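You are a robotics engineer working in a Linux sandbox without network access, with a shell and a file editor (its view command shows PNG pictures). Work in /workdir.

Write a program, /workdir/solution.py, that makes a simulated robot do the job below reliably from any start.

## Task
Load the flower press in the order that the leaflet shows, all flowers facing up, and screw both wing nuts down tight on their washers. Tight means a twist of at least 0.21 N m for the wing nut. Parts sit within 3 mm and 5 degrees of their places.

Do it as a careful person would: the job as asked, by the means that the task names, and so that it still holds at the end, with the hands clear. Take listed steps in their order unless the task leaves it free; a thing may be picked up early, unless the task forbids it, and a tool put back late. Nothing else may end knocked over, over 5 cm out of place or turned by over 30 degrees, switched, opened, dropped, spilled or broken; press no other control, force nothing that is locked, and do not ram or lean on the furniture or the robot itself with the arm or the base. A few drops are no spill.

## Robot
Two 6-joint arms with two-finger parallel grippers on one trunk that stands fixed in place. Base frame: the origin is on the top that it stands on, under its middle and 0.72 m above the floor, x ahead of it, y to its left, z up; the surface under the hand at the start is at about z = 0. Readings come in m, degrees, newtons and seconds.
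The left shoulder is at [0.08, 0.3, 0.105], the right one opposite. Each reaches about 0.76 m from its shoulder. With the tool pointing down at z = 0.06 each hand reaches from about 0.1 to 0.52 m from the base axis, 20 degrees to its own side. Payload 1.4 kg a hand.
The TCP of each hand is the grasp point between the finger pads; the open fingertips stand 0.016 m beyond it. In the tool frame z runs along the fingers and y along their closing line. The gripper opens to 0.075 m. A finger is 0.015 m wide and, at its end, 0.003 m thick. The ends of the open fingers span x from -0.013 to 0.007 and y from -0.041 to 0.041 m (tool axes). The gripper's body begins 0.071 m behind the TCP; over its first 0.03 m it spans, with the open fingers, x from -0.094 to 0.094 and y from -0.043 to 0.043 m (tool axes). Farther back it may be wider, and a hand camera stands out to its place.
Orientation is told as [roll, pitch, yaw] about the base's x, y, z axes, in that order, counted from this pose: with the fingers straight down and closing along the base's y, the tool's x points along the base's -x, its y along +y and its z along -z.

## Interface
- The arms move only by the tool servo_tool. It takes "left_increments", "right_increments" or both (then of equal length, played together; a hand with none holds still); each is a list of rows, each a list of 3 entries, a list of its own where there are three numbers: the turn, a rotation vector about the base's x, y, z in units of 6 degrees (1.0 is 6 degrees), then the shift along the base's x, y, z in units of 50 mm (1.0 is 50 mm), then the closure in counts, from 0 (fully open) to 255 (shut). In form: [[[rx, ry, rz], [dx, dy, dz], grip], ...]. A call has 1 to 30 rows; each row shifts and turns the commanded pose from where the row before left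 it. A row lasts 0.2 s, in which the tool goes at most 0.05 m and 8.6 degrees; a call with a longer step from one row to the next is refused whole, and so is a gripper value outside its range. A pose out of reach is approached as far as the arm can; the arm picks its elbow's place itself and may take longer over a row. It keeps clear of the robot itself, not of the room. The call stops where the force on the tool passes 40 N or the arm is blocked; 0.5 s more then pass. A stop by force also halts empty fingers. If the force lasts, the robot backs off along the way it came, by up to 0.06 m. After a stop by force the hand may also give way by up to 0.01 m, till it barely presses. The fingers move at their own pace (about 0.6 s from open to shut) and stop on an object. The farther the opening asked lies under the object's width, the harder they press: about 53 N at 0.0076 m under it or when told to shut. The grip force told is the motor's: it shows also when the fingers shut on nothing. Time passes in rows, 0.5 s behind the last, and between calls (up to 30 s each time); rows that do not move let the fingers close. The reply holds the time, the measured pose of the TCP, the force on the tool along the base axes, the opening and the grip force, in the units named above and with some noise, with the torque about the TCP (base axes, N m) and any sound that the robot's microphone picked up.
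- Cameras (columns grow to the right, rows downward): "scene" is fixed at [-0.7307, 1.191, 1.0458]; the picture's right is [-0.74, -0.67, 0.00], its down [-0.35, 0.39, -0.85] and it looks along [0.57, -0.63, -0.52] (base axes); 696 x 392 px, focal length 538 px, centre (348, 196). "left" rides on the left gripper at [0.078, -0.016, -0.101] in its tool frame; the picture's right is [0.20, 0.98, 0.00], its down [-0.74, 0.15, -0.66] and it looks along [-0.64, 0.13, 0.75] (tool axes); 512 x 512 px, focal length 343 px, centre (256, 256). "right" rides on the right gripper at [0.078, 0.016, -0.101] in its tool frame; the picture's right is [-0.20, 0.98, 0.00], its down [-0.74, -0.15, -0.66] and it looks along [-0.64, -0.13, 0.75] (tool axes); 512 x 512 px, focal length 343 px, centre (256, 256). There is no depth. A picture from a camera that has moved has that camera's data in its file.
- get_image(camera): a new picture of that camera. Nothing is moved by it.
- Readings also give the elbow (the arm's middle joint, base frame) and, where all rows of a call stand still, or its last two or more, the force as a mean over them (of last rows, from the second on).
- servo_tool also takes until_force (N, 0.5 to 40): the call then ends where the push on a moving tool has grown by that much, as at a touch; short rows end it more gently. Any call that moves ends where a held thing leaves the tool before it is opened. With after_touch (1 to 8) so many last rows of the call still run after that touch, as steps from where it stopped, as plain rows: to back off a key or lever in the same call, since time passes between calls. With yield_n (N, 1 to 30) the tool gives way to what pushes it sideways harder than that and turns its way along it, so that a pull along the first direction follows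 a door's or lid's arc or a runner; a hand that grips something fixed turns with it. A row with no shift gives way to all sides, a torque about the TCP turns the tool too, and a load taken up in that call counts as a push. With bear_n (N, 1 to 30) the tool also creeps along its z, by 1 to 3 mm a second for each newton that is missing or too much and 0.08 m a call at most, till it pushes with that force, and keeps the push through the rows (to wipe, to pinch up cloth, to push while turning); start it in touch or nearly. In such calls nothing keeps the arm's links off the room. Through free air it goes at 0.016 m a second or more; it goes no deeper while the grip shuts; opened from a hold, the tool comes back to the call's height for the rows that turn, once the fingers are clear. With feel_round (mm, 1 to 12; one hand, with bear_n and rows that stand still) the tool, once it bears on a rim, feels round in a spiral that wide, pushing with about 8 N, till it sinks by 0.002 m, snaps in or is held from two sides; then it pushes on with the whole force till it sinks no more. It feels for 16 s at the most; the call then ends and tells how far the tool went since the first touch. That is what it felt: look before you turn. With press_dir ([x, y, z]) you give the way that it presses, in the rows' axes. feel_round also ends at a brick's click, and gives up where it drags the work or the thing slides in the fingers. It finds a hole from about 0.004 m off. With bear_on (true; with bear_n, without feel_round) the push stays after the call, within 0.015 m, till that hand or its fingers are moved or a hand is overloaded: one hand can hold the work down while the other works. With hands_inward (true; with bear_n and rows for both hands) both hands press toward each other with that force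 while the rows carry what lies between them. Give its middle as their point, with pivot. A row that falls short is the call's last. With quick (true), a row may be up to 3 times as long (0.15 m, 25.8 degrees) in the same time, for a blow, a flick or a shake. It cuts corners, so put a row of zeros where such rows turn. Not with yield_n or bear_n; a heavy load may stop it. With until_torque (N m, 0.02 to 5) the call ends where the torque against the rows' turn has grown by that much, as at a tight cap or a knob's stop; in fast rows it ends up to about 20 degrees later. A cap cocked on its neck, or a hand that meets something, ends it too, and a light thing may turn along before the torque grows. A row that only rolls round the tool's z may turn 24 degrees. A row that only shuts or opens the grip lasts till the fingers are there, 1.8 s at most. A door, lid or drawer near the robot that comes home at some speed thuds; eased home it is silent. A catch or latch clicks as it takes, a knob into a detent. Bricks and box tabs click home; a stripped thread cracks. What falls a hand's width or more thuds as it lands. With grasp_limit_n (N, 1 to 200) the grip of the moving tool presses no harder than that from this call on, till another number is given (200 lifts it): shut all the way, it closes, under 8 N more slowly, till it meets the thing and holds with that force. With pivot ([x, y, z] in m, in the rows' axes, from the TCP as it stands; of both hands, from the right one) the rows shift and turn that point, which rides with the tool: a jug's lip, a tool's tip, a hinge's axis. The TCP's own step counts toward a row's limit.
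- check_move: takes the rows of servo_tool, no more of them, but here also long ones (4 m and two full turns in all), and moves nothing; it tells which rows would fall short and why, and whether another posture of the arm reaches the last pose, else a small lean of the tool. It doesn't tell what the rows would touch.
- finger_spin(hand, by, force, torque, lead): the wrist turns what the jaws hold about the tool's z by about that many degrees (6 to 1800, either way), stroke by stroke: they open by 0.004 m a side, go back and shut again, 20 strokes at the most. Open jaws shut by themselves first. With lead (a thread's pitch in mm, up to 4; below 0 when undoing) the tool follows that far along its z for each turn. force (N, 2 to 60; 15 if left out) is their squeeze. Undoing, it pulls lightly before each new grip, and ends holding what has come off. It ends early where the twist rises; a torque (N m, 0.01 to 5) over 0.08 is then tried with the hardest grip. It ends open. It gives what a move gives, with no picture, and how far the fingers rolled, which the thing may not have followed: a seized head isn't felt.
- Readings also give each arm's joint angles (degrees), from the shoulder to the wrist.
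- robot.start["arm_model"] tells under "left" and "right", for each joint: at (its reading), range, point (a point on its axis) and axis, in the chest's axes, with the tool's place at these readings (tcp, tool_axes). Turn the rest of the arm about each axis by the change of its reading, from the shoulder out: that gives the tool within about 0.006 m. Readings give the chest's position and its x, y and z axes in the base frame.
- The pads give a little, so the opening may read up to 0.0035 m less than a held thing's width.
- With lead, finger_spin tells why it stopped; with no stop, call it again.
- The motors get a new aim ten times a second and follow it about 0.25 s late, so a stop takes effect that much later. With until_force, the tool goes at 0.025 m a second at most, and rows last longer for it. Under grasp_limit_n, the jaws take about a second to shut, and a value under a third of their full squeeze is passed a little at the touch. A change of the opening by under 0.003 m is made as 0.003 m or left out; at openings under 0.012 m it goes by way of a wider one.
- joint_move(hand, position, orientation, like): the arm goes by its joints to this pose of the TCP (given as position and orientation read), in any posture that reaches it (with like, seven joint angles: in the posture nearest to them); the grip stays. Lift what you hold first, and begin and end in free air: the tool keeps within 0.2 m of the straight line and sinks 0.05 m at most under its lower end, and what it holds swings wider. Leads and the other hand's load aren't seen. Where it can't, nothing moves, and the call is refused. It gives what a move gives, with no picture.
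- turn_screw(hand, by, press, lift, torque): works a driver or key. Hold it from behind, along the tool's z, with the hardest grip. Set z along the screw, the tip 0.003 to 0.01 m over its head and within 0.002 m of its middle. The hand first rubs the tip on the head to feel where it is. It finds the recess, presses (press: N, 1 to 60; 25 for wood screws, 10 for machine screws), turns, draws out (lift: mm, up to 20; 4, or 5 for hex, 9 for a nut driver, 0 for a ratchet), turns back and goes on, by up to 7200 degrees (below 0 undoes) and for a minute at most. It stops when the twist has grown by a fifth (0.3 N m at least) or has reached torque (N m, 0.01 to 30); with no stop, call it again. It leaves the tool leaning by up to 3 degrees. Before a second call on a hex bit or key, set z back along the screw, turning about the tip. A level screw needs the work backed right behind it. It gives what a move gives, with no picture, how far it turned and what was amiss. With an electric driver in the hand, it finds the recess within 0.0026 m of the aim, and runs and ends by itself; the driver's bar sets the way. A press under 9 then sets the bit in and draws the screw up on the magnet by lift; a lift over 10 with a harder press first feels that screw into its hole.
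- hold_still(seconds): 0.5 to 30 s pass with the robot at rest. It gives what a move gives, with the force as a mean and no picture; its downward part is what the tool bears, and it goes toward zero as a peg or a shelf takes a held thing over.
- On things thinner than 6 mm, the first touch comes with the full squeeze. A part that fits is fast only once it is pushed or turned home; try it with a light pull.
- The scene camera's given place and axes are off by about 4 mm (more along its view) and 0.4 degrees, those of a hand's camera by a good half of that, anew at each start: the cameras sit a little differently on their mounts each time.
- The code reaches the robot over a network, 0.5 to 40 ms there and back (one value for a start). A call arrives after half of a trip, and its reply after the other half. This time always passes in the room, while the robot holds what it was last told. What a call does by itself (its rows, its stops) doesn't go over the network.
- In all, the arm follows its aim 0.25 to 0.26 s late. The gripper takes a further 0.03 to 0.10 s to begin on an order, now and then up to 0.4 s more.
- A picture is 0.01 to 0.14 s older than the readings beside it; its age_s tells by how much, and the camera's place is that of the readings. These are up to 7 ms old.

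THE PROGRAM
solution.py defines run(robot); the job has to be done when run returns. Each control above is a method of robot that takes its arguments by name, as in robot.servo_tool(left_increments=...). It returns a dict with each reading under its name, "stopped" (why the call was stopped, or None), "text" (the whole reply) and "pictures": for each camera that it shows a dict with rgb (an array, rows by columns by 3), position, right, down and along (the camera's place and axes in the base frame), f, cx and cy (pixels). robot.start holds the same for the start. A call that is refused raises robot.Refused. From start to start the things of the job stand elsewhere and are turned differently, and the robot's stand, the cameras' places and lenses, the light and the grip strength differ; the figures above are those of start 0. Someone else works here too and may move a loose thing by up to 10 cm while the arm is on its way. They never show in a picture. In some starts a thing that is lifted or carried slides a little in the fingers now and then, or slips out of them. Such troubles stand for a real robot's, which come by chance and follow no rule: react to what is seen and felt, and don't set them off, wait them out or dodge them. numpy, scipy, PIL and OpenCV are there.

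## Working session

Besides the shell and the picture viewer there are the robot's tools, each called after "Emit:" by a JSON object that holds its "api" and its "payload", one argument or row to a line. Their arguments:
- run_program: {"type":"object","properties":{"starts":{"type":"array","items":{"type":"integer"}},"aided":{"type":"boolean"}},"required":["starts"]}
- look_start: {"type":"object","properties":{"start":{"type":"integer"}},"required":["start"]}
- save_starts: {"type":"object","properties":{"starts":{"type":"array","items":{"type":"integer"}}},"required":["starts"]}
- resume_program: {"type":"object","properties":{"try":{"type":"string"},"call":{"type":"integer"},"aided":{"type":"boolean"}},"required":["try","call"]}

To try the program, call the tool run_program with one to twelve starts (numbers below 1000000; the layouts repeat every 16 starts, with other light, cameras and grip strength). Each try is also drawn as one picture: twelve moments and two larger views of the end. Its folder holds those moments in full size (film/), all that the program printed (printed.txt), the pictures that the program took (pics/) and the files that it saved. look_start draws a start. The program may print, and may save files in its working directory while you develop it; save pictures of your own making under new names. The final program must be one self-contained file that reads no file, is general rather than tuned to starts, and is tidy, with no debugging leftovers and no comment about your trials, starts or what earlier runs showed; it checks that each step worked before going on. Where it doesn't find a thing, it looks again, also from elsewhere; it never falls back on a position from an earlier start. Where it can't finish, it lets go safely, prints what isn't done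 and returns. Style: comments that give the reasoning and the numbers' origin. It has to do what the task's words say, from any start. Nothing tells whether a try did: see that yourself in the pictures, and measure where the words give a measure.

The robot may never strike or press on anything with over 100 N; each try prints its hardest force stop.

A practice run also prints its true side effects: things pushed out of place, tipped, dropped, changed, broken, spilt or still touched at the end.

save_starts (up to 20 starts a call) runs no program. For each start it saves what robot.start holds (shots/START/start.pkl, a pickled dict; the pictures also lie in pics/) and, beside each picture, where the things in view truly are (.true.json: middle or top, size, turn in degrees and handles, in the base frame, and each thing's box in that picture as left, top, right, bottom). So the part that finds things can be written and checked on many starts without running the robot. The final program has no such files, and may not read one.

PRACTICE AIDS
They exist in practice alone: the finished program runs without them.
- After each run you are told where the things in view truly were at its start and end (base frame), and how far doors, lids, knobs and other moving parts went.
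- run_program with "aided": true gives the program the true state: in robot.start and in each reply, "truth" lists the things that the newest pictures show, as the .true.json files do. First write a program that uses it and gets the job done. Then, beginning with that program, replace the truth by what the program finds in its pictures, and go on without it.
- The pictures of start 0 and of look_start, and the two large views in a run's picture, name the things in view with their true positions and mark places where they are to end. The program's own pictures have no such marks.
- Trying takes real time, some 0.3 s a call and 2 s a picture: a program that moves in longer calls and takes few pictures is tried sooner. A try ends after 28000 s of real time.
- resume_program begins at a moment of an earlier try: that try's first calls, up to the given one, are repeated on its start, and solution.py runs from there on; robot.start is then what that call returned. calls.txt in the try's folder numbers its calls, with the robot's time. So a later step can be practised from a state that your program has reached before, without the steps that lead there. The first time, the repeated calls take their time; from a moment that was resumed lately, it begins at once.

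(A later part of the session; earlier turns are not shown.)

View /workdir/runs/002_start1/pics/000_scene.png

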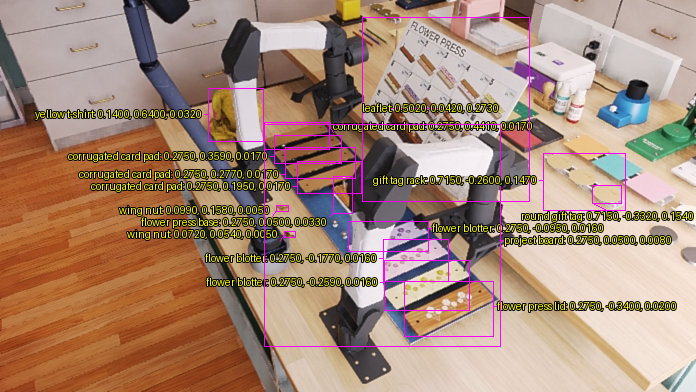

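```bash
cd /workdir; python3 -c "
import json,glob
for s in range(16):
    print('== ',s, json.load(open(f'shots/{s}/pics/000_scene.json'))['position'],json.load(open(f'shots/{s}/pics/000_scene.json'))['f'], json.load(open(f'shots/{s}/pics/000_left.json'))['f'])
    t=json.load(open(f'shots/{s}/pics/000_scene.true.json'))['things']
    for x in sorted(t,key=lambda x:(x['name'],x['centre'][1])):
        print('  ',x['name'],x['centre'],x.get('size'),x.get('yaw'),x.get('tilt'),x.get('foot_top_z'), 'box' in x, {k:v for k,v in x.items() if k not in ('name','centre','size','yaw','tilt','foot_top_z','box','corners','own_corners','neck','lies_open','top_z')})
"
python3 -c "
from PIL import Image
for k in range(4):
    im=Image.new('RGB',(696*2,392*2))
    for i in range(4):
        im.paste(Image.open(f'shots/{k*4+i}/pics/000_scene.png'),(696*(i%2),392*(i//2)))
    im.save(f'/tmp/m{k}.png')
"
```

```text
==  0 [-0.7307, 1.191, 1.0458] 538.5 343.1
   corrugated card pad [0.275, 0.195, 0.017] [0.2, 0.054, 0.004] 0.0 0 [0.015, 0.019] True {}
   corrugated card pad [0.275, 0.277, 0.017] [0.2, 0.054, 0.004] 0.0 0 [0.015, 0.019] True {}
   corrugated card pad [0.275, 0.359, 0.017] [0.2, 0.054, 0.004] 0.0 0 [0.015, 0.019] True {}
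   corrugated card pad [0.275, 0.441, 0.017] [0.2, 0.054, 0.004] 0.0 0 [0.015, 0.019] True {}
   dish of teal paint [0.71, 0.44, 0.148] [0.09, 0.088, 0.015] 90.0 0 [0.14, 0.155] True {}
   filled resin mould [0.7, 0.33, 0.146] [0.052, 0.051, 0.012] 90.0 0 [0.14, 0.152] True {}
   flower blotter [0.275, -0.259, 0.016] [0.2, 0.054, 0.002] 0.0 0 [0.015, 0.017] True {}
   flower blotter [0.275, -0.177, 0.016] [0.2, 0.054, 0.002] 0.0 0 [0.015, 0.017] True {}
   flower blotter [0.275, -0.095, 0.016] [0.2, 0.054, 0.002] 0.0 0 [0.015, 0.017] True {}
   flower press base [0.275, 0.05, 0.033] [0.2, 0.056, 0.053] -90.0 0 [0.006, 0.059] True {}
   flower press lid [0.275, -0.34, 0.02] [0.2, 0.056, 0.01] 0.0 0 [0.015, 0.025] True {}
   leaflet [0.502, -0.057, 0.273] [0.42, 0.193, 0.265] -91.0 0 [0.14, 0.405] True {}
   project board [0.275, 0.05, 0.008] [0.84, 0.24, 0.016] -90.0 0 [0.0, 0.016] True {}
   project board [0.085, 0.338, -0.156] [0.84, 0.24, 0.016] -90.0 0 [-0.164, -0.148] True {}
   yellow t-shirt [0.14, 0.64, 0.032] None None None None True {}
==  1 [-0.2718, -0.8894, 0.9493] 538.5 343.1
   corrugated card pad [0.275, 0.195, 0.017] [0.2, 0.054, 0.004] 0.0 0 [0.015, 0.019] True {}
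   corrugated card pad [0.275, 0.277, 0.017] [0.2, 0.054, 0.004] 0.0 0 [0.015, 0.019] True {}
   corrugated card pad [0.275, 0.359, 0.017] [0.2, 0.054, 0.004] 0.0 0 [0.015, 0.019] True {}
   corrugated card pad [0.275, 0.441, 0.017] [0.2, 0.054, 0.004] 0.0 0 [0.015, 0.019] True {}
   flower blotter [0.275, -0.259, 0.016] [0.2, 0.054, 0.002] 0.0 0 [0.015, 0.017] True {}
   flower blotter [0.275, -0.177, 0.016] [0.2, 0.054, 0.002] 0.0 0 [0.015, 0.017] True {}
   flower blotter [0.275, -0.095, 0.016] [0.2, 0.054, 0.002] 0.0 0 [0.015, 0.017] True {}
   flower press base [0.275, 0.05, 0.033] [0.2, 0.056, 0.053] -90.0 0 [0.006, 0.059] True {}
   flower press lid [0.275, -0.34, 0.02] [0.2, 0.056, 0.01] 0.0 0 [0.015, 0.025] True {}
   gift tag rack [0.715, -0.26, 0.147] [0.22, 0.035, 0.014] 90.0 0 [0.14, 0.154] True {}
   leaflet [0.502, 0.042, 0.273] [0.42, 0.193, 0.265] -88.0 0 [0.14, 0.405] True {}
   project board [0.275, 0.05, 0.008] [0.84, 0.24, 0.016] -90.0 0 [0.0, 0.016] True {}
   round gift tag [0.715, -0.332, 0.154] [0.062, 0.062, 0.001] 90.0 0 [0.154, 0.155] True {}
   wing nut [0.072, 0.054, 0.005] [0.033, 0.014, 0.017] 112.0 117 [-0.005, 0.015] True {}
   wing nut [0.099, 0.158, 0.005] [0.033, 0.014, 0.017] 146.0 117 [-0.005, 0.015] True {}
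   yellow t-shirt [0.14, 0.64, 0.032] None None None None True {}
==  2 [-0.2948, 0.5046, 0.8352] 446.6 343.1
   corrugated card pad [0.275, 0.195, 0.017] [0.2, 0.054, 0.004] 0.0 0 [0.015, 0.019] True {}
   corrugated card pad [0.275, 0.277, 0.017] [0.2, 0.054, 0.004] 0.0 0 [0.015, 0.019] True {}
   corrugated card pad [0.275, 0.359, 0.017] [0.2, 0.054, 0.004] 0.0 0 [0.015, 0.019] True {}
   corrugated card pad [0.275, 0.441, 0.017] [0.2, 0.054, 0.004] 0.0 0 [0.015, 0.019] True {}
   filled resin mould [0.7, 0.33, 0.146] [0.052, 0.051, 0.012] 90.0 0 [0.14, 0.152] True {}
   flower blotter [0.275, -0.259, 0.016] [0.2, 0.054, 0.002] 0.0 0 [0.015, 0.017] True {}
   flower blotter [0.275, -0.177, 0.016] [0.2, 0.054, 0.002] 0.0 0 [0.015, 0.017] True {}
   flower blotter [0.275, -0.095, 0.016] [0.2, 0.054, 0.002] 0.0 0 [0.015, 0.017] True {}
   flower press base [0.275, 0.05, 0.033] [0.2, 0.056, 0.053] -90.0 0 [0.006, 0.059] True {}
   flower press lid [0.275, -0.34, 0.02] [0.2, 0.056, 0.01] 0.0 0 [0.015, 0.025] True {}
   leaflet [0.528, 0.05, 0.273] [0.42, 0.193, 0.265] -83.0 0 [0.14, 0.405] True {}
   project board [0.275, 0.05, 0.008] [0.84, 0.24, 0.016] -90.0 0 [0.0, 0.016] True {}
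   washer [0.19, -0.025, 0.017] [0.018, 0.018, 0.002] -90.0 0 [0.016, 0.018] True {}
   washer [0.19, 0.025, 0.017] [0.018, 0.018, 0.002] -90.0 0 [0.016, 0.018] True {}
   wing nut [0.08, 0.009, 0.005] [0.033, 0.014, 0.017] -26.0 117 [-0.005, 0.015] True {}
   wing nut [0.187, 0.066, 0.011] [0.033, 0.014, 0.017] -117.0 117 [0.001, 0.021] True {}
==  3 [-0.6065, 1.0268, 1.2964] 538.5 343.1
   corrugated card pad [0.275, 0.195, 0.017] [0.2, 0.054, 0.004] 0.0 0 [0.015, 0.019] True {}
   corrugated card pad [0.275, 0.277, 0.017] [0.2, 0.054, 0.004] 0.0 0 [0.015, 0.019] True {}
   corrugated card pad [0.275, 0.359, 0.017] [0.2, 0.054, 0.004] 0.0 0 [0.015, 0.019] True {}
   corrugated card pad [0.275, 0.441, 0.017] [0.2, 0.054, 0.004] 0.0 0 [0.015, 0.019] True {}
   dish of teal paint [0.71, 0.44, 0.148] [0.09, 0.088, 0.015] 90.0 0 [0.14, 0.155] True {}
   filled resin mould [0.7, 0.33, 0.146] [0.052, 0.051, 0.012] 90.0 0 [0.14, 0.152] True {}
   flower blotter [0.275, -0.259, 0.016] [0.2, 0.054, 0.002] 0.0 0 [0.015, 0.017] True {}
   flower blotter [0.275, -0.177, 0.016] [0.2, 0.054, 0.002] 0.0 0 [0.015, 0.017] True {}
   flower blotter [0.275, -0.095, 0.016] [0.2, 0.054, 0.002] 0.0 0 [0.015, 0.017] True {}
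   flower press base [0.275, 0.05, 0.033] [0.2, 0.056, 0.053] -90.0 0 [0.006, 0.059] True {}
   flower press lid [0.275, -0.34, 0.02] [0.2, 0.056, 0.01] 0.0 0 [0.015, 0.025] True {}
   leaflet [0.529, 0.102, 0.273] [0.42, 0.193, 0.265] -96.0 0 [0.14, 0.405] True {}
   project board [0.275, 0.05, 0.008] [0.84, 0.24, 0.016] -90.0 0 [0.0, 0.016] True {}
   round gift tag [0.715, -0.332, 0.154] [0.062, 0.062, 0.001] 90.0 0 [0.154, 0.155] True {}
   wing nut [0.067, 0.118, 0.005] [0.033, 0.014, 0.017] -119.0 117 [-0.005, 0.015] True {}
   yellow t-shirt [0.14, 0.64, 0.032] None None None None True {}
==  4 [-0.5419, -0.7729, 1.4693] 538.5 343.1
   corrugated card pad [0.275, 0.195, 0.017] [0.2, 0.054, 0.004] 0.0 0 [0.015, 0.019] True {}
   corrugated card pad [0.275, 0.277, 0.017] [0.2, 0.054, 0.004] 0.0 0 [0.015, 0.019] True {}
   corrugated card pad [0.275, 0.359, 0.017] [0.2, 0.054, 0.004] 0.0 0 [0.015, 0.019] True {}
   corrugated card pad [0.275, 0.441, 0.017] [0.2, 0.054, 0.004] 0.0 0 [0.015, 0.019] True {}
   flower blotter [0.275, -0.259, 0.016] [0.2, 0.054, 0.002] 0.0 0 [0.015, 0.017] True {}
   flower blotter [0.275, -0.177, 0.016] [0.2, 0.054, 0.002] 0.0 0 [0.015, 0.017] True {}
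   flower blotter [0.275, -0.095, 0.016] [0.2, 0.054, 0.002] 0.0 0 [0.015, 0.017] True {}
   flower press base [0.275, 0.05, 0.033] [0.2, 0.056, 0.053] -90.0 0 [0.006, 0.059] True {}
   flower press lid [0.275, -0.34, 0.02] [0.2, 0.056, 0.01] 0.0 0 [0.015, 0.025] True {}
   gift tag rack [0.715, -0.26, 0.147] [0.22, 0.035, 0.014] 90.0 0 [0.14, 0.154] True {}
   leaflet [0.518, 0.123, 0.273] [0.42, 0.193, 0.265] -89.0 0 [0.14, 0.405] True {}
   project board [0.275, 0.05, 0.008] [0.84, 0.24, 0.016] -90.0 0 [0.0, 0.016] True {}
   round gift tag [0.715, -0.332, 0.154] [0.062, 0.062, 0.001] 90.0 0 [0.154, 0.155] True {}
   round gift tag [0.715, -0.26, 0.154] [0.062, 0.062, 0.001] 90.0 0 [0.154, 0.155] True {}
   wing nut [0.14, 0.143, 0.005] [0.033, 0.014, 0.017] -67.0 117 [-0.005, 0.015] True {}
   yellow t-shirt [0.14, 0.64, 0.032] None None None None True {}
==  5 [-0.354, -0.5412, 0.6745] 484.5 343.1
   corrugated card pad [0.275, 0.195, 0.017] [0.2, 0.054, 0.004] 0.0 0 [0.015, 0.019] True {}
   corrugated card pad [0.275, 0.277, 0.017] [0.2, 0.054, 0.004] 0.0 0 [0.015, 0.019] True {}
   corrugated card pad [0.275, 0.359, 0.017] [0.2, 0.054, 0.004] 0.0 0 [0.015, 0.019] True {}
   corrugated card pad [0.275, 0.441, 0.017] [0.2, 0.054, 0.004] 0.0 0 [0.015, 0.019] True {}
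   flower blotter [0.275, -0.259, 0.016] [0.2, 0.054, 0.002] 0.0 0 [0.015, 0.017] True {}
   flower blotter [0.275, -0.177, 0.016] [0.2, 0.054, 0.002] 0.0 0 [0.015, 0.017] True {}
   flower blotter [0.275, -0.095, 0.016] [0.2, 0.054, 0.002] 0.0 0 [0.015, 0.017] True {}
   flower press base [0.275, 0.05, 0.033] [0.2, 0.056, 0.053] -90.0 0 [0.006, 0.059] True {}
   flower press lid [0.275, -0.34, 0.02] [0.2, 0.056, 0.01] 0.0 0 [0.015, 0.025] True {}
   leaflet [0.524, 0.063, 0.273] [0.42, 0.193, 0.265] -90.0 0 [0.14, 0.405] True {}
   project board [0.275, 0.05, 0.008] [0.84, 0.24, 0.016] -90.0 0 [0.0, 0.016] True {}
   washer [0.19, -0.025, 0.017] [0.018, 0.018, 0.002] -90.0 0 [0.016, 0.018] True {}
   washer [0.19, 0.025, 0.017] [0.018, 0.018, 0.002] -90.0 0 [0.016, 0.018] True {}
   wing nut [0.096, 0.089, 0.005] [0.033, 0.014, 0.017] 111.0 117 [-0.005, 0.015] True {}
   wing nut [0.114, 0.153, 0.005] [0.033, 0.014, 0.017] -105.0 117 [-0.005, 0.015] True {}
   yellow t-shirt [0.14, 0.64, 0.032] None None None None True {}
==  6 [-0.5176, 0.9291, 0.8077] 538.5 343.1
   corrugated card pad [0.275, 0.195, 0.017] [0.2, 0.054, 0.004] 0.0 0 [0.015, 0.019] True {}
   corrugated card pad [0.275, 0.277, 0.017] [0.2, 0.054, 0.004] 0.0 0 [0.015, 0.019] True {}
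   corrugated card pad [0.275, 0.359, 0.017] [0.2, 0.054, 0.004] 0.0 0 [0.015, 0.019] True {}
   corrugated card pad [0.275, 0.441, 0.017] [0.2, 0.054, 0.004] 0.0 0 [0.015, 0.019] True {}
   dish of teal paint [0.71, 0.44, 0.148] [0.09, 0.088, 0.015] 90.0 0 [0.14, 0.155] True {}
   filled resin mould [0.7, 0.33, 0.146] [0.052, 0.051, 0.012] 90.0 0 [0.14, 0.152] True {}
   flower blotter [0.275, -0.259, 0.016] [0.2, 0.054, 0.002] 0.0 0 [0.015, 0.017] True {}
   flower blotter [0.275, -0.177, 0.016] [0.2, 0.054, 0.002] 0.0 0 [0.015, 0.017] True {}
   flower blotter [0.275, -0.095, 0.016] [0.2, 0.054, 0.002] 0.0 0 [0.015, 0.017] True {}
   flower press base [0.275, 0.05, 0.033] [0.2, 0.056, 0.053] -90.0 0 [0.006, 0.059] True {}
   flower press lid [0.275, -0.34, 0.02] [0.2, 0.056, 0.01] 0.0 0 [0.015, 0.025] True {}
   leaflet [0.516, 0.024, 0.273] [0.42, 0.193, 0.265] -94.0 0 [0.14, 0.405] True {}
   project board [0.275, 0.05, 0.008] [0.84, 0.24, 0.016] -90.0 0 [0.0, 0.016] True {}
   project board [0.085, 0.338, -0.156] [0.84, 0.24, 0.016] -90.0 0 [-0.164, -0.148] True {}
   wing nut [0.097, -0.013, 0.005] [0.033, 0.014, 0.017] -6.0 117 [-0.005, 0.015] True {}
   yellow t-shirt [0.14, 0.64, 0.032] None None None None True {}
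==  7 [-0.4225, -0.6471, 1.0851] 538.5 343.1
   corrugated card pad [0.275, 0.195, 0.017] [0.2, 0.054, 0.004] 0.0 0 [0.015, 0.019] True {}
   corrugated card pad [0.275, 0.277, 0.017] [0.2, 0.054, 0.004] 0.0 0 [0.015, 0.019] True {}
   corrugated card pad [0.275, 0.359, 0.017] [0.2, 0.054, 0.004] 0.0 0 [0.015, 0.019] True {}
   corrugated card pad [0.275, 0.441, 0.017] [0.2, 0.054, 0.004] 0.0 0 [0.015, 0.019] True {}
   flower blotter [0.275, -0.259, 0.016] [0.2, 0.054, 0.002] 0.0 0 [0.015, 0.017] True {}
   flower blotter [0.275, -0.177, 0.016] [0.2, 0.054, 0.002] 0.0 0 [0.015, 0.017] True {}
   flower blotter [0.275, -0.095, 0.016] [0.2, 0.054, 0.002] 0.0 0 [0.015, 0.017] True {}
   flower press base [0.275, 0.05, 0.033] [0.2, 0.056, 0.053] -90.0 0 [0.006, 0.059] True {}
   flower press lid [0.275, -0.34, 0.02] [0.2, 0.056, 0.01] 0.0 0 [0.015, 0.025] True {}
   leaflet [0.509, 0.02, 0.273] [0.42, 0.193, 0.265] -94.0 0 [0.14, 0.405] True {}
   project board [0.275, 0.05, 0.008] [0.84, 0.24, 0.016] -90.0 0 [0.0, 0.016] True {}
   washer [0.19, -0.025, 0.017] [0.018, 0.018, 0.002] -90.0 0 [0.016, 0.018] True {}
   washer [0.19, 0.025, 0.017] [0.018, 0.018, 0.002] -90.0 0 [0.016, 0.018] True {}
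   wing nut [0.121, -0.071, 0.005] [0.033, 0.014, 0.017] 115.0 117 [-0.005, 0.015] True {}
   wing nut [0.216, 0.135, 0.011] [0.033, 0.014, 0.017] -102.0 117 [0.001, 0.021] True {}
   yellow t-shirt [0.14, 0.64, 0.032] None None None None True {}
==  8 [-0.2972, 1.0288, 1.4763] 538.5 343.1
   corrugated card pad [0.275, 0.195, 0.017] [0.2, 0.054, 0.004] 0.0 0 [0.015, 0.019] True {}
   corrugated card pad [0.275, 0.277, 0.017] [0.2, 0.054, 0.004] 0.0 0 [0.015, 0.019] True {}
   corrugated card pad [0.275, 0.359, 0.017] [0.2, 0.054, 0.004] 0.0 0 [0.015, 0.019] True {}
   corrugated card pad [0.275, 0.441, 0.017] [0.2, 0.054, 0.004] 0.0 0 [0.015, 0.019] True {}
   dish of teal paint [0.71, 0.44, 0.148] [0.09, 0.088, 0.015] 90.0 0 [0.14, 0.155] True {}
   filled resin mould [0.7, 0.33, 0.146] [0.052, 0.051, 0.012] 90.0 0 [0.14, 0.152] True {}
   flower blotter [0.275, -0.259, 0.016] [0.2, 0.054, 0.002] 0.0 0 [0.015, 0.017] True {}
   flower blotter [0.275, -0.177, 0.016] [0.2, 0.054, 0.002] 0.0 0 [0.015, 0.017] True {}
   flower blotter [0.275, -0.095, 0.016] [0.2, 0.054, 0.002] 0.0 0 [0.015, 0.017] True {}
   flower press base [0.275, 0.05, 0.033] [0.2, 0.056, 0.053] -90.0 0 [0.006, 0.059] True {}
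   flower press lid [0.275, -0.34, 0.02] [0.2, 0.056, 0.01] 0.0 0 [0.015, 0.025] True {}
   leaflet [0.513, 0.103, 0.273] [0.42, 0.193, 0.265] -90.0 0 [0.14, 0.405] True {}
   project board [0.275, 0.05, 0.008] [0.84, 0.24, 0.016] -90.0 0 [0.0, 0.016] True {}
   round gift tag [0.715, -0.332, 0.154] [0.062, 0.062, 0.001] 90.0 0 [0.154, 0.155] True {}
   yellow t-shirt [0.14, 0.64, 0.032] None None None None True {}
==  9 [-0.465, -0.8164, 0.8704] 538.5 343.1
   corrugated card pad [0.275, 0.195, 0.017] [0.2, 0.054, 0.004] 0.0 0 [0.015, 0.019] True {}
   corrugated card pad [0.275, 0.277, 0.017] [0.2, 0.054, 0.004] 0.0 0 [0.015, 0.019] True {}
   corrugated card pad [0.275, 0.359, 0.017] [0.2, 0.054, 0.004] 0.0 0 [0.015, 0.019] True {}
   corrugated card pad [0.275, 0.441, 0.017] [0.2, 0.054, 0.004] 0.0 0 [0.015, 0.019] True {}
   flower blotter [0.275, -0.259, 0.016] [0.2, 0.054, 0.002] 0.0 0 [0.015, 0.017] True {}
   flower blotter [0.275, -0.177, 0.016] [0.2, 0.054, 0.002] 0.0 0 [0.015, 0.017] True {}
   flower blotter [0.275, -0.095, 0.016] [0.2, 0.054, 0.002] 0.0 0 [0.015, 0.017] True {}
   flower press base [0.275, 0.05, 0.033] [0.2, 0.056, 0.053] -90.0 0 [0.006, 0.059] True {}
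   flower press lid [0.275, -0.34, 0.02] [0.2, 0.056, 0.01] 0.0 0 [0.015, 0.025] True {}
   leaflet [0.526, -0.034, 0.273] [0.42, 0.193, 0.265] -94.0 0 [0.14, 0.405] True {}
   project board [0.275, 0.05, 0.008] [0.84, 0.24, 0.016] -90.0 0 [0.0, 0.016] True {}
   project board [0.085, 0.338, -0.156] [0.84, 0.24, 0.016] -90.0 0 [-0.164, -0.148] True {}
   round gift tag [0.715, -0.332, 0.154] [0.062, 0.062, 0.001] 90.0 0 [0.154, 0.155] True {}
   wing nut [0.116, -0.067, 0.005] [0.033, 0.014, 0.017] -61.0 117 [-0.005, 0.015] True {}
   wing nut [0.123, 0.17, 0.005] [0.033, 0.014, 0.017] -117.0 117 [-0.005, 0.015] True {}
   yellow t-shirt [0.14, 0.64, 0.032] None None None None True {}
==  10 [-0.3727, -0.5144, 0.6667] 496.8 343.1
   corrugated card pad [0.275, 0.195, 0.017] [0.2, 0.054, 0.004] 0.0 0 [0.015, 0.019] True {}
   corrugated card pad [0.275, 0.277, 0.017] [0.2, 0.054, 0.004] 0.0 0 [0.015, 0.019] True {}
   corrugated card pad [0.275, 0.359, 0.017] [0.2, 0.054, 0.004] 0.0 0 [0.015, 0.019] True {}
   corrugated card pad [0.275, 0.441, 0.017] [0.2, 0.054, 0.004] 0.0 0 [0.015, 0.019] True {}
   flower blotter [0.275, -0.259, 0.016] [0.2, 0.054, 0.002] 0.0 0 [0.015, 0.017] True {}
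   flower blotter [0.275, -0.177, 0.016] [0.2, 0.054, 0.002] 0.0 0 [0.015, 0.017] True {}
   flower blotter [0.275, -0.095, 0.016] [0.2, 0.054, 0.002] 0.0 0 [0.015, 0.017] True {}
   flower press base [0.275, 0.05, 0.033] [0.2, 0.056, 0.053] -90.0 0 [0.006, 0.059] True {}
   flower press lid [0.275, -0.34, 0.02] [0.2, 0.056, 0.01] 0.0 0 [0.015, 0.025] True {}
   leaflet [0.534, -0.014, 0.273] [0.42, 0.193, 0.265] -94.0 0 [0.14, 0.405] True {}
   project board [0.275, 0.05, 0.008] [0.84, 0.24, 0.016] -90.0 0 [0.0, 0.016] True {}
   washer [0.19, -0.025, 0.017] [0.018, 0.018, 0.002] -90.0 0 [0.016, 0.018] True {}
   washer [0.19, 0.025, 0.017] [0.018, 0.018, 0.002] -90.0 0 [0.016, 0.018] True {}
   wing nut [0.07, -0.048, 0.005] [0.033, 0.014, 0.017] 121.0 117 [-0.005, 0.015] True {}
   wing nut [0.143, -0.013, 0.006] [0.033, 0.014, 0.017] -48.0 98 [-0.006, 0.017] True {}
   yellow t-shirt [0.14, 0.64, 0.032] None None None None True {}
==  11 [-0.4662, -0.7351, 0.9657] 538.5 343.1
   corrugated card pad [0.275, 0.195, 0.017] [0.2, 0.054, 0.004] 0.0 0 [0.015, 0.019] True {}
   corrugated card pad [0.275, 0.277, 0.017] [0.2, 0.054, 0.004] 0.0 0 [0.015, 0.019] True {}
   corrugated card pad [0.275, 0.359, 0.017] [0.2, 0.054, 0.004] 0.0 0 [0.015, 0.019] True {}
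   corrugated card pad [0.275, 0.441, 0.017] [0.2, 0.054, 0.004] 0.0 0 [0.015, 0.019] True {}
   flower blotter [0.275, -0.259, 0.016] [0.2, 0.054, 0.002] 0.0 0 [0.015, 0.017] True {}
   flower blotter [0.275, -0.177, 0.016] [0.2, 0.054, 0.002] 0.0 0 [0.015, 0.017] True {}
   flower blotter [0.275, -0.095, 0.016] [0.2, 0.054, 0.002] 0.0 0 [0.015, 0.017] True {}
   flower press base [0.275, 0.05, 0.033] [0.2, 0.056, 0.053] -90.0 0 [0.006, 0.059] True {}
   flower press lid [0.275, -0.34, 0.02] [0.2, 0.056, 0.01] 0.0 0 [0.015, 0.025] True {}
   gift tag rack [0.715, -0.26, 0.147] [0.22, 0.035, 0.014] 90.0 0 [0.14, 0.154] True {}
   leaflet [0.522, -0.033, 0.273] [0.42, 0.193, 0.265] -87.0 0 [0.14, 0.405] True {}
   project board [0.275, 0.05, 0.008] [0.84, 0.24, 0.016] -90.0 0 [0.0, 0.016] True {}
   round gift tag [0.715, -0.332, 0.154] [0.062, 0.062, 0.001] 90.0 0 [0.154, 0.155] True {}
   round gift tag [0.715, -0.26, 0.154] [0.062, 0.062, 0.001] 90.0 0 [0.154, 0.155] True {}
   wing nut [0.109, -0.058, 0.005] [0.033, 0.014, 0.017] 147.0 117 [-0.005, 0.015] True {}
   yellow t-shirt [0.14, 0.64, 0.032] None None None None True {}
==  12 [-0.1533, 0.9506, 0.6517] 405.8 343.1
   corrugated card pad [0.275, 0.395, 0.017] [0.2, 0.054, 0.004] 0.0 0 [0.015, 0.019] True {}
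   corrugated card pad [0.275, 0.477, 0.017] [0.2, 0.054, 0.004] 0.0 0 [0.015, 0.019] True {}
   corrugated card pad [0.275, 0.559, 0.017] [0.2, 0.054, 0.004] 0.0 0 [0.015, 0.019] True {}
   corrugated card pad [0.275, 0.641, 0.017] [0.2, 0.054, 0.004] 0.0 0 [0.015, 0.019] True {}
   flower blotter [0.275, -0.059, 0.016] [0.2, 0.054, 0.002] 0.0 0 [0.015, 0.017] True {}
   flower blotter [0.275, 0.023, 0.016] [0.2, 0.054, 0.002] 0.0 0 [0.015, 0.017] True {}
   flower blotter [0.275, 0.105, 0.016] [0.2, 0.054, 0.002] 0.0 0 [0.015, 0.017] True {}
   flower press base [0.275, 0.25, 0.033] [0.2, 0.056, 0.053] -90.0 0 [0.006, 0.059] True {}
   flower press lid [0.275, -0.14, 0.02] [0.2, 0.056, 0.01] 0.0 0 [0.015, 0.025] True {}
   ink pad [0.75, 0.15, 0.148] [0.11, 0.144, 0.016] -90.0 0 [0.14, 0.156] True {}
   leaflet [0.521, 0.223, 0.273] [0.42, 0.193, 0.265] -84.0 0 [0.14, 0.405] True {}
   project board [0.275, 0.25, 0.008] [0.84, 0.24, 0.016] -90.0 0 [0.0, 0.016] True {}
   wing nut [0.218, 0.265, 0.011] [0.033, 0.014, 0.017] -92.0 117 [0.001, 0.021] True {}
==  13 [-0.7552, 0.8868, 1.3051] 538.5 343.1
   corrugated card pad [0.275, 0.195, 0.017] [0.2, 0.054, 0.004] 0.0 0 [0.015, 0.019] True {}
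   corrugated card pad [0.275, 0.277, 0.017] [0.2, 0.054, 0.004] 0.0 0 [0.015, 0.019] True {}
   corrugated card pad [0.275, 0.359, 0.017] [0.2, 0.054, 0.004] 0.0 0 [0.015, 0.019] True {}
   corrugated card pad [0.275, 0.441, 0.017] [0.2, 0.054, 0.004] 0.0 0 [0.015, 0.019] True {}
   filled resin mould [0.7, 0.33, 0.146] [0.052, 0.051, 0.012] 90.0 0 [0.14, 0.152] True {}
   flower blotter [0.275, -0.259, 0.016] [0.2, 0.054, 0.002] 0.0 0 [0.015, 0.017] True {}
   flower blotter [0.275, -0.177, 0.016] [0.2, 0.054, 0.002] 0.0 0 [0.015, 0.017] True {}
   flower blotter [0.275, -0.095, 0.016] [0.2, 0.054, 0.002] 0.0 0 [0.015, 0.017] True {}
   flower press base [0.275, 0.05, 0.033] [0.2, 0.056, 0.053] -90.0 0 [0.006, 0.059] True {}
   flower press lid [0.275, -0.34, 0.02] [0.2, 0.056, 0.01] 0.0 0 [0.015, 0.025] True {}
   gift tag rack [0.715, -0.26, 0.147] [0.22, 0.035, 0.014] 90.0 0 [0.14, 0.154] True {}
   leaflet [0.518, 0.081, 0.273] [0.42, 0.193, 0.265] -85.0 0 [0.14, 0.405] True {}
   project board [0.275, 0.05, 0.008] [0.84, 0.24, 0.016] -90.0 0 [0.0, 0.016] True {}
   project board [0.085, 0.338, -0.156] [0.84, 0.24, 0.016] -90.0 0 [-0.164, -0.148] True {}
   round gift tag [0.715, -0.332, 0.154] [0.062, 0.062, 0.001] 90.0 0 [0.154, 0.155] True {}
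   yellow t-shirt [0.14, 0.64, 0.032] None None None None True {}
==  14 [-0.3831, -0.8747, 0.883] 538.5 343.1
   corrugated card pad [0.275, 0.195, 0.017] [0.2, 0.054, 0.004] 0.0 0 [0.015, 0.019] True {}
   corrugated card pad [0.275, 0.277, 0.017] [0.2, 0.054, 0.004] 0.0 0 [0.015, 0.019] True {}
   corrugated card pad [0.275, 0.359, 0.017] [0.2, 0.054, 0.004] 0.0 0 [0.015, 0.019] True {}
   corrugated card pad [0.275, 0.441, 0.017] [0.2, 0.054, 0.004] 0.0 0 [0.015, 0.019] True {}
   flower blotter [0.275, -0.259, 0.016] [0.2, 0.054, 0.002] 0.0 0 [0.015, 0.017] True {}
   flower blotter [0.275, -0.177, 0.016] [0.2, 0.054, 0.002] 0.0 0 [0.015, 0.017] True {}
   flower blotter [0.275, -0.095, 0.016] [0.2, 0.054, 0.002] 0.0 0 [0.015, 0.017] True {}
   flower press base [0.275, 0.05, 0.033] [0.2, 0.056, 0.053] -90.0 0 [0.006, 0.059] True {}
   flower press lid [0.275, -0.34, 0.02] [0.2, 0.056, 0.01] 0.0 0 [0.015, 0.025] True {}
   gift tag rack [0.715, -0.26, 0.147] [0.22, 0.035, 0.014] 90.0 0 [0.14, 0.154] True {}
   leaflet [0.518, 0.072, 0.273] [0.42, 0.193, 0.265] -91.0 0 [0.14, 0.405] True {}
   project board [0.275, 0.05, 0.008] [0.84, 0.24, 0.016] -90.0 0 [0.0, 0.016] True {}
   round gift tag [0.715, -0.332, 0.154] [0.062, 0.062, 0.001] 90.0 0 [0.154, 0.155] True {}
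   wing nut [0.144, 0.09, 0.006] [0.033, 0.014, 0.017] 32.0 96 [-0.006, 0.018] True {}
   wing nut [0.213, 0.103, 0.011] [0.033, 0.014, 0.017] -68.0 117 [0.001, 0.021] True {}
   yellow t-shirt [0.14, 0.64, 0.032] None None None None True {}
==  15 [-0.8474, 1.0936, 1.028] 538.5 343.1
   corrugated card pad [0.275, 0.195, 0.017] [0.2, 0.054, 0.004] 0.0 0 [0.015, 0.019] True {}
   corrugated card pad [0.275, 0.277, 0.017] [0.2, 0.054, 0.004] 0.0 0 [0.015, 0.019] True {}
   corrugated card pad [0.275, 0.359, 0.017] [0.2, 0.054, 0.004] 0.0 0 [0.015, 0.019] True {}
   corrugated card pad [0.275, 0.441, 0.017] [0.2, 0.054, 0.004] 0.0 0 [0.015, 0.019] True {}
   dish of teal paint [0.71, 0.44, 0.148] [0.09, 0.088, 0.015] 90.0 0 [0.14, 0.155] True {}
   filled resin mould [0.7, 0.33, 0.146] [0.052, 0.051, 0.012] 90.0 0 [0.14, 0.152] True {}
   flower blotter [0.275, -0.259, 0.016] [0.2, 0.054, 0.002] 0.0 0 [0.015, 0.017] True {}
   flower blotter [0.275, -0.177, 0.016] [0.2, 0.054, 0.002] 0.0 0 [0.015, 0.017] True {}
   flower blotter [0.275, -0.095, 0.016] [0.2, 0.054, 0.002] 0.0 0 [0.015, 0.017] True {}
   flower press base [0.275, 0.05, 0.033] [0.2, 0.056, 0.053] -90.0 0 [0.006, 0.059] True {}
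   flower press lid [0.275, -0.34, 0.02] [0.2, 0.056, 0.01] 0.0 0 [0.015, 0.025] True {}
   leaflet [0.508, -0.017, 0.273] [0.42, 0.193, 0.265] -87.0 0 [0.14, 0.405] True {}
   project board [0.275, 0.05, 0.008] [0.84, 0.24, 0.016] -90.0 0 [0.0, 0.016] True {}
   project board [0.085, 0.338, -0.156] [0.84, 0.24, 0.016] -90.0 0 [-0.164, -0.148] True {}
   wing nut [0.206, 0.098, 0.011] [0.033, 0.014, 0.017] -133.0 117 [0.001, 0.021] True {}
   yellow t-shirt [0.14, 0.64, 0.032] None None None None True {}
```

View /tmp/m0.png

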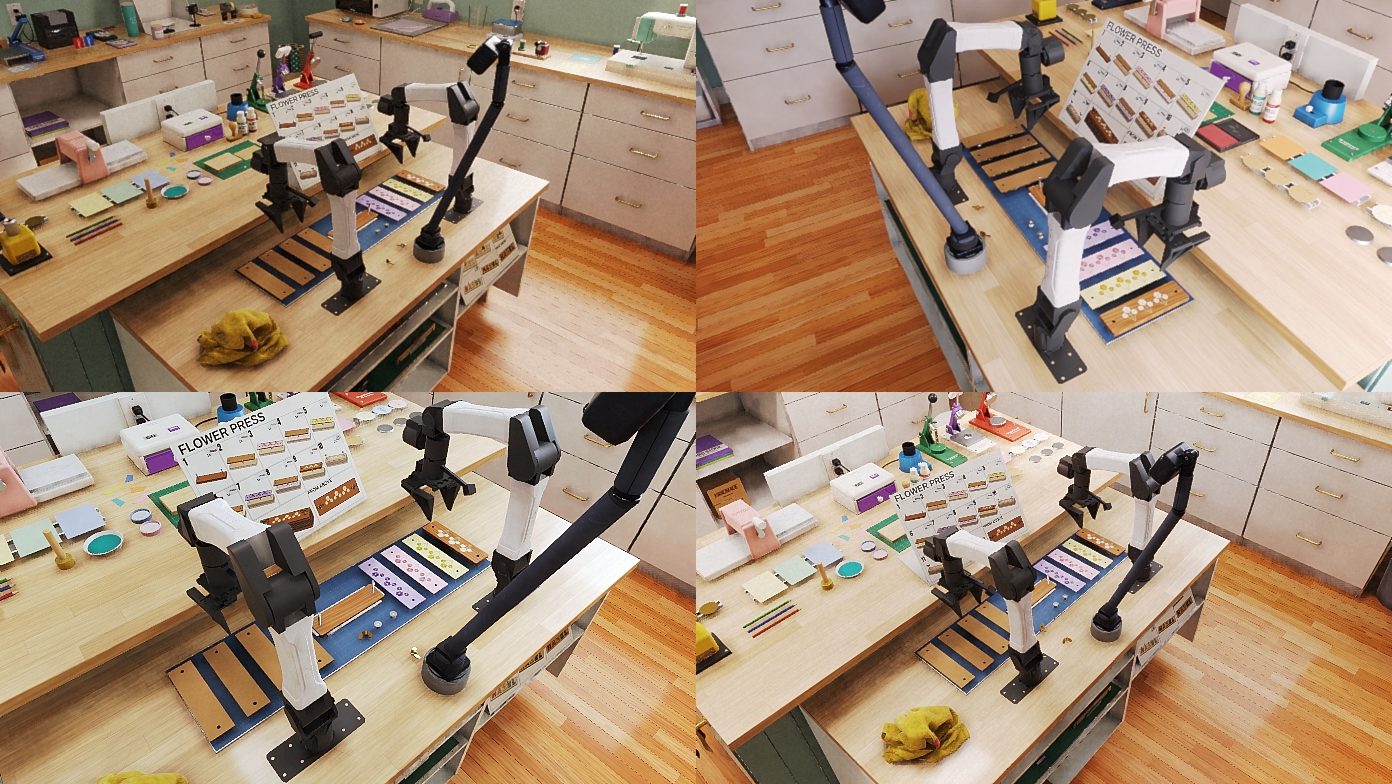

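```bash
cd /workdir; python3 -c "
from PIL import Image
a=Image.open('shots/2/pics/000_scene.png').crop((150,0,500,330)).resize((1400,1320),Image.LANCZOS); a.save('/tmp/a.png')
"
python3 -c "
import pickle
for s in range(16):
    d=pickle.load(open(f'shots/{s}/start.pkl','rb'))
    print(s,d['left_position'],d['right_position'],d['left_orientation'],d['right_orientation'],d['chest position'],d['left_elbow'])
"
```

```text
0 [0.3089, 0.2967, 0.1291] [0.3087, -0.2965, 0.1304] [-0.5, -0.4, 0.3] [0.5, -0.4, -0.5] [0.0002, 0.0001, 0.1049] [0.099, 0.3, 0.368]
1 [0.3085, 0.2968, 0.1416] [0.309, -0.297, 0.1305] [-0.5, -0.4, 0.5] [0.4, -0.5, -0.4] [-0.0001, -0.0, 0.1049] [0.0991, 0.3, 0.368]
2 [0.3084, 0.2962, 0.1294] [0.3083, -0.2964, 0.1302] [-0.6, -0.3, 0.5] [0.6, -0.3, -0.5] [0.0, -0.0001, 0.1049] [0.099, 0.3, 0.3681]
3 [0.3087, 0.2968, 0.1294] [0.3082, -0.2971, 0.1301] [-0.5, -0.4, 0.5] [0.3, -0.3, -0.4] [0.0001, 0.0001, 0.1048] [0.0989, 0.2999, 0.3681]
4 [0.3086, 0.2965, 0.1295] [0.3085, -0.2969, 0.1302] [-0.5, -0.5, 0.5] [0.3, -0.4, -0.3] [-0.0001, -0.0, 0.1052] [0.0991, 0.3, 0.3681]
5 [0.3088, 0.297, 0.1292] [0.3086, -0.2966, 0.1304] [-0.4, -0.4, 0.5] [0.4, -0.3, -0.5] [-0.0001, 0.0001, 0.105] [0.099, 0.3002, 0.3681]
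6 [0.3089, 0.2969, 0.1292] [0.3089, -0.2964, 0.1302] [-0.5, -0.4, 0.4] [0.5, -0.4, -0.5] [-0.0001, -0.0003, 0.1051] [0.0991, 0.3, 0.368]
7 [0.3069, 0.2968, 0.1439] [0.3089, -0.2971, 0.1303] [-0.6, 0.0, 0.6] [0.4, -0.4, -0.6] [-0.0001, 0.0001, 0.1049] [0.0991, 0.3001, 0.3683]
8 [0.3081, 0.2974, 0.1289] [0.3089, -0.2968, 0.1302] [-0.4, -0.4, 0.7] [0.4, -0.5, -0.4] [0.0, -0.0, 0.1051] [0.098, 0.3001, 0.368]
9 [0.3085, 0.2967, 0.1451] [0.3087, -0.2966, 0.13] [-0.5, -0.4, 0.4] [0.5, -0.4, -0.5] [-0.0001, -0.0001, 0.105] [0.0991, 0.3002, 0.3681]
10 [0.3085, 0.297, 0.1288] [0.309, -0.2969, 0.13] [-0.4, -0.4, 0.6] [0.4, -0.4, -0.3] [-0.0001, 0.0001, 0.1051] [0.0989, 0.3, 0.3682]
11 [0.309, 0.2967, 0.134] [0.3086, -0.2969, 0.1303] [-0.5, -0.5, 0.6] [0.4, -0.3, -0.5] [-0.0001, 0.0001, 0.1049] [0.0988, 0.3002, 0.3681]
12 [0.3086, 0.2971, 0.1408] [0.3082, -0.2968, 0.1304] [-0.4, -0.4, 0.4] [0.5, -0.4, -0.4] [-0.0001, 0.0, 0.105] [0.099, 0.3, 0.3679]
13 [0.3065, 0.2964, 0.1456] [0.3087, -0.2969, 0.1306] [-0.5, 0.2, 0.4] [0.4, -0.4, -0.5] [-0.0002, -0.0001, 0.1051] [0.099, 0.3, 0.3681]
14 [0.3078, 0.2969, 0.1419] [0.3082, -0.2965, 0.1302] [-0.4, -0.3, 0.4] [0.5, -0.4, -0.4] [0.0002, 0.0001, 0.1052] [0.0991, 0.2997, 0.3681]
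15 [0.3086, 0.2967, 0.1291] [0.3084, -0.2967, 0.1302] [-0.5, -0.4, 0.3] [0.5, -0.4, -0.5] [-0.0002, 0.0001, 0.1048] [0.0988, 0.3003, 0.368]
```

View /tmp/a.png

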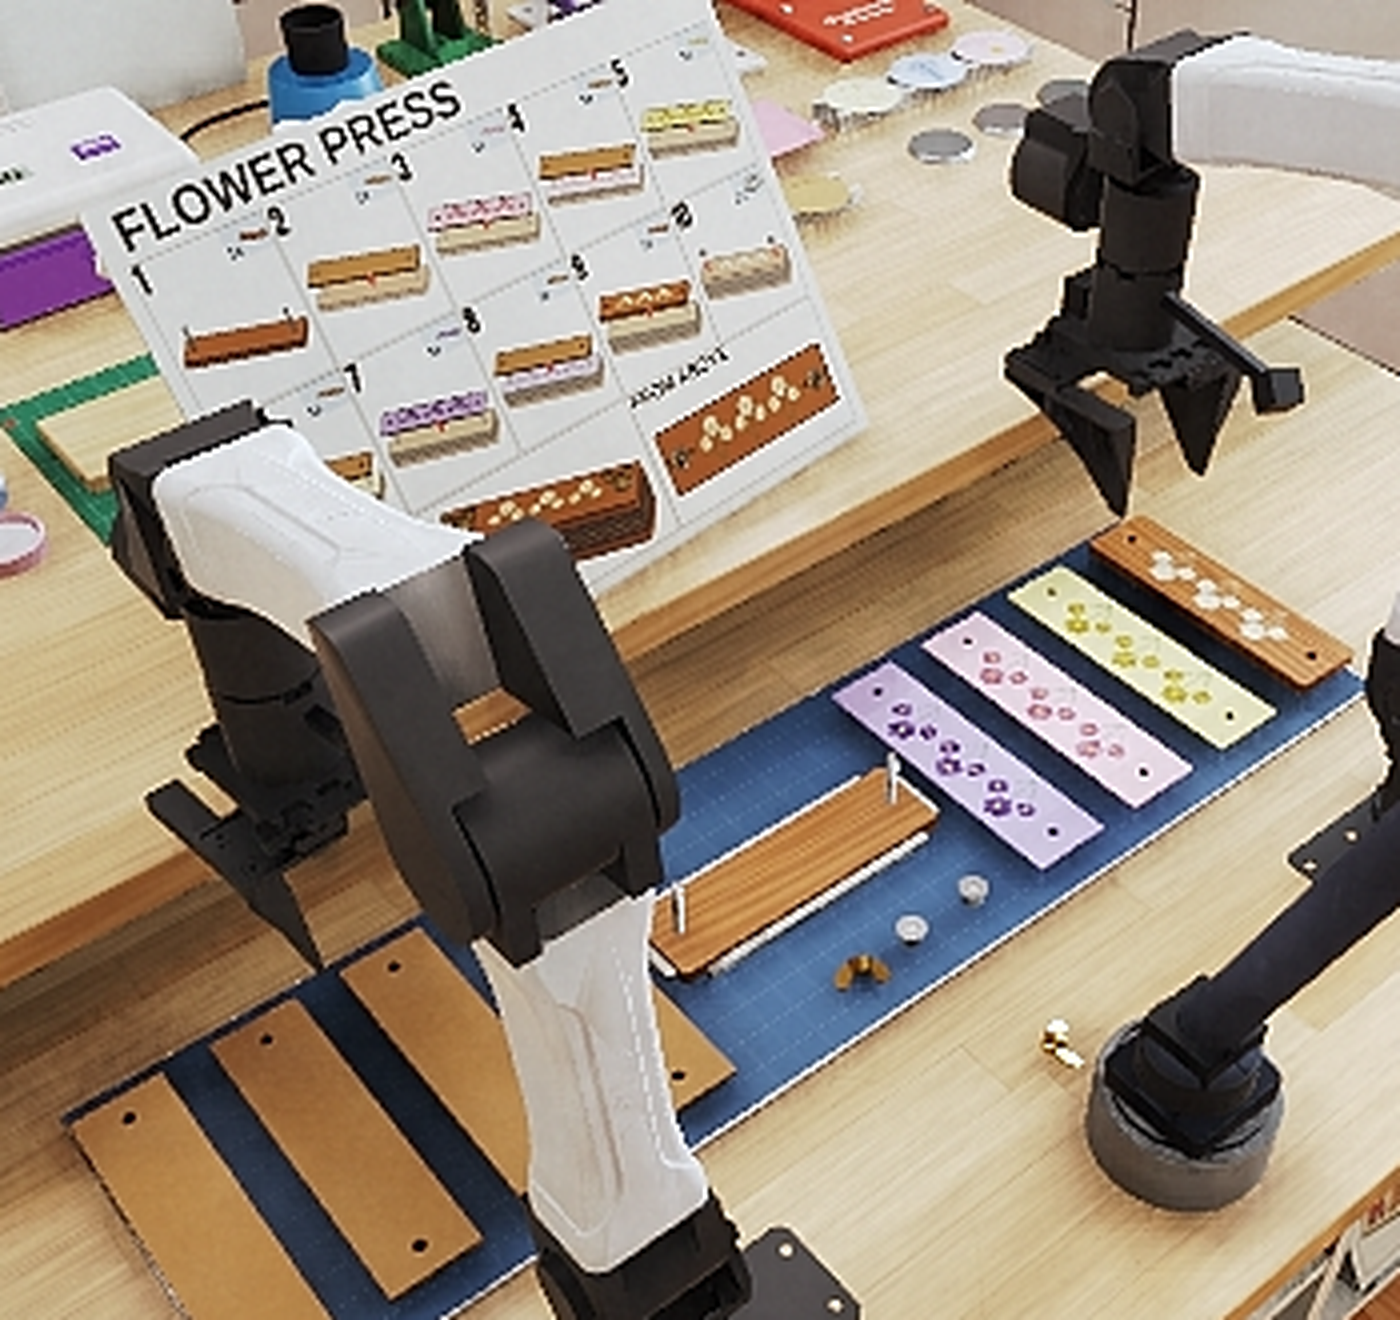

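View /tmp/m3.png

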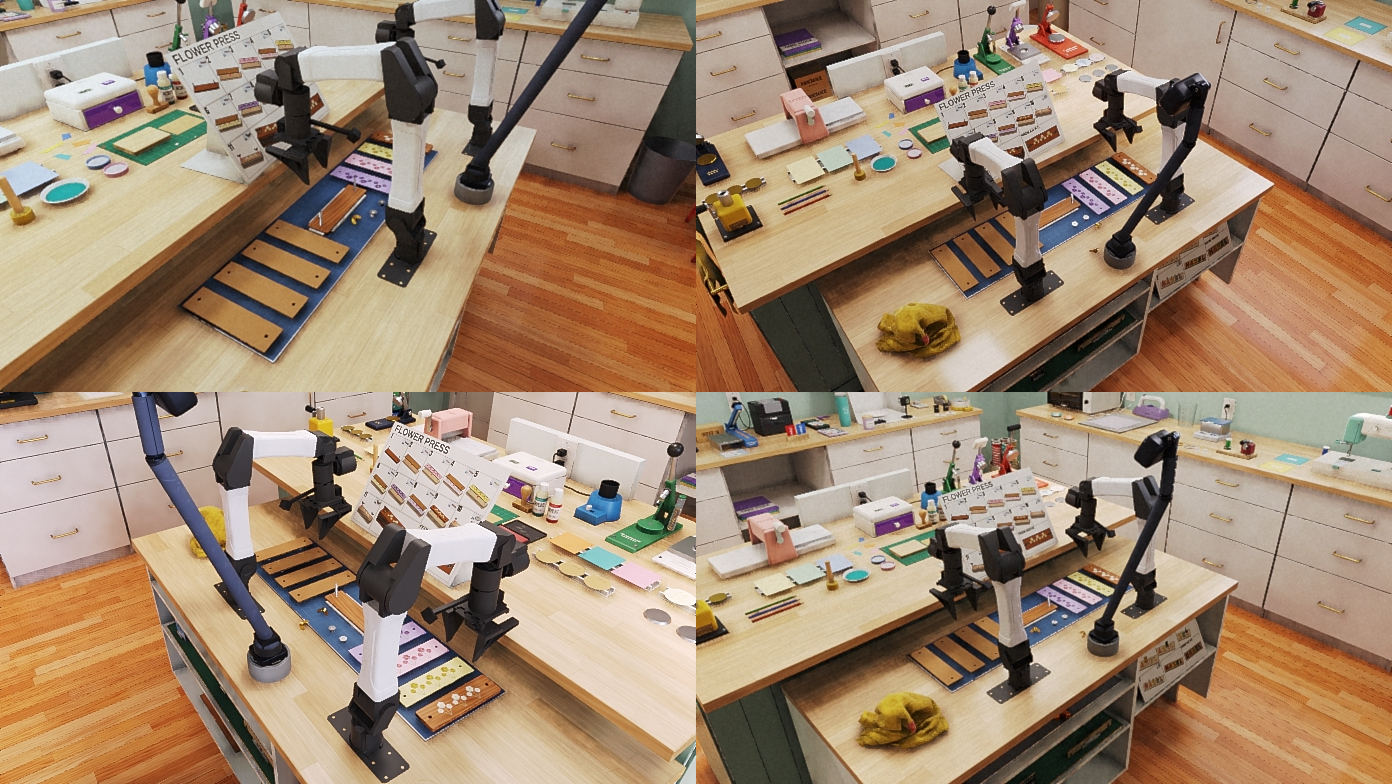

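```bash
cd /workdir; python3 -c "
from PIL import Image
import json
im=Image.new('RGB',(1600,1600))
for s in range(16):
    t=json.load(open(f'shots/{s}/pics/000_scene.true.json'))['things']
    b=[x for x in t if x['name']=='leaflet'][0]['box']
    im.paste(Image.open(f'shots/{s}/pics/000_scene.png').crop(b).resize((400,400),Image.LANCZOS),(400*(s%4),400*(s//4)))
im.save('/tmp/a.png')
"
```

```text
(no output)
```

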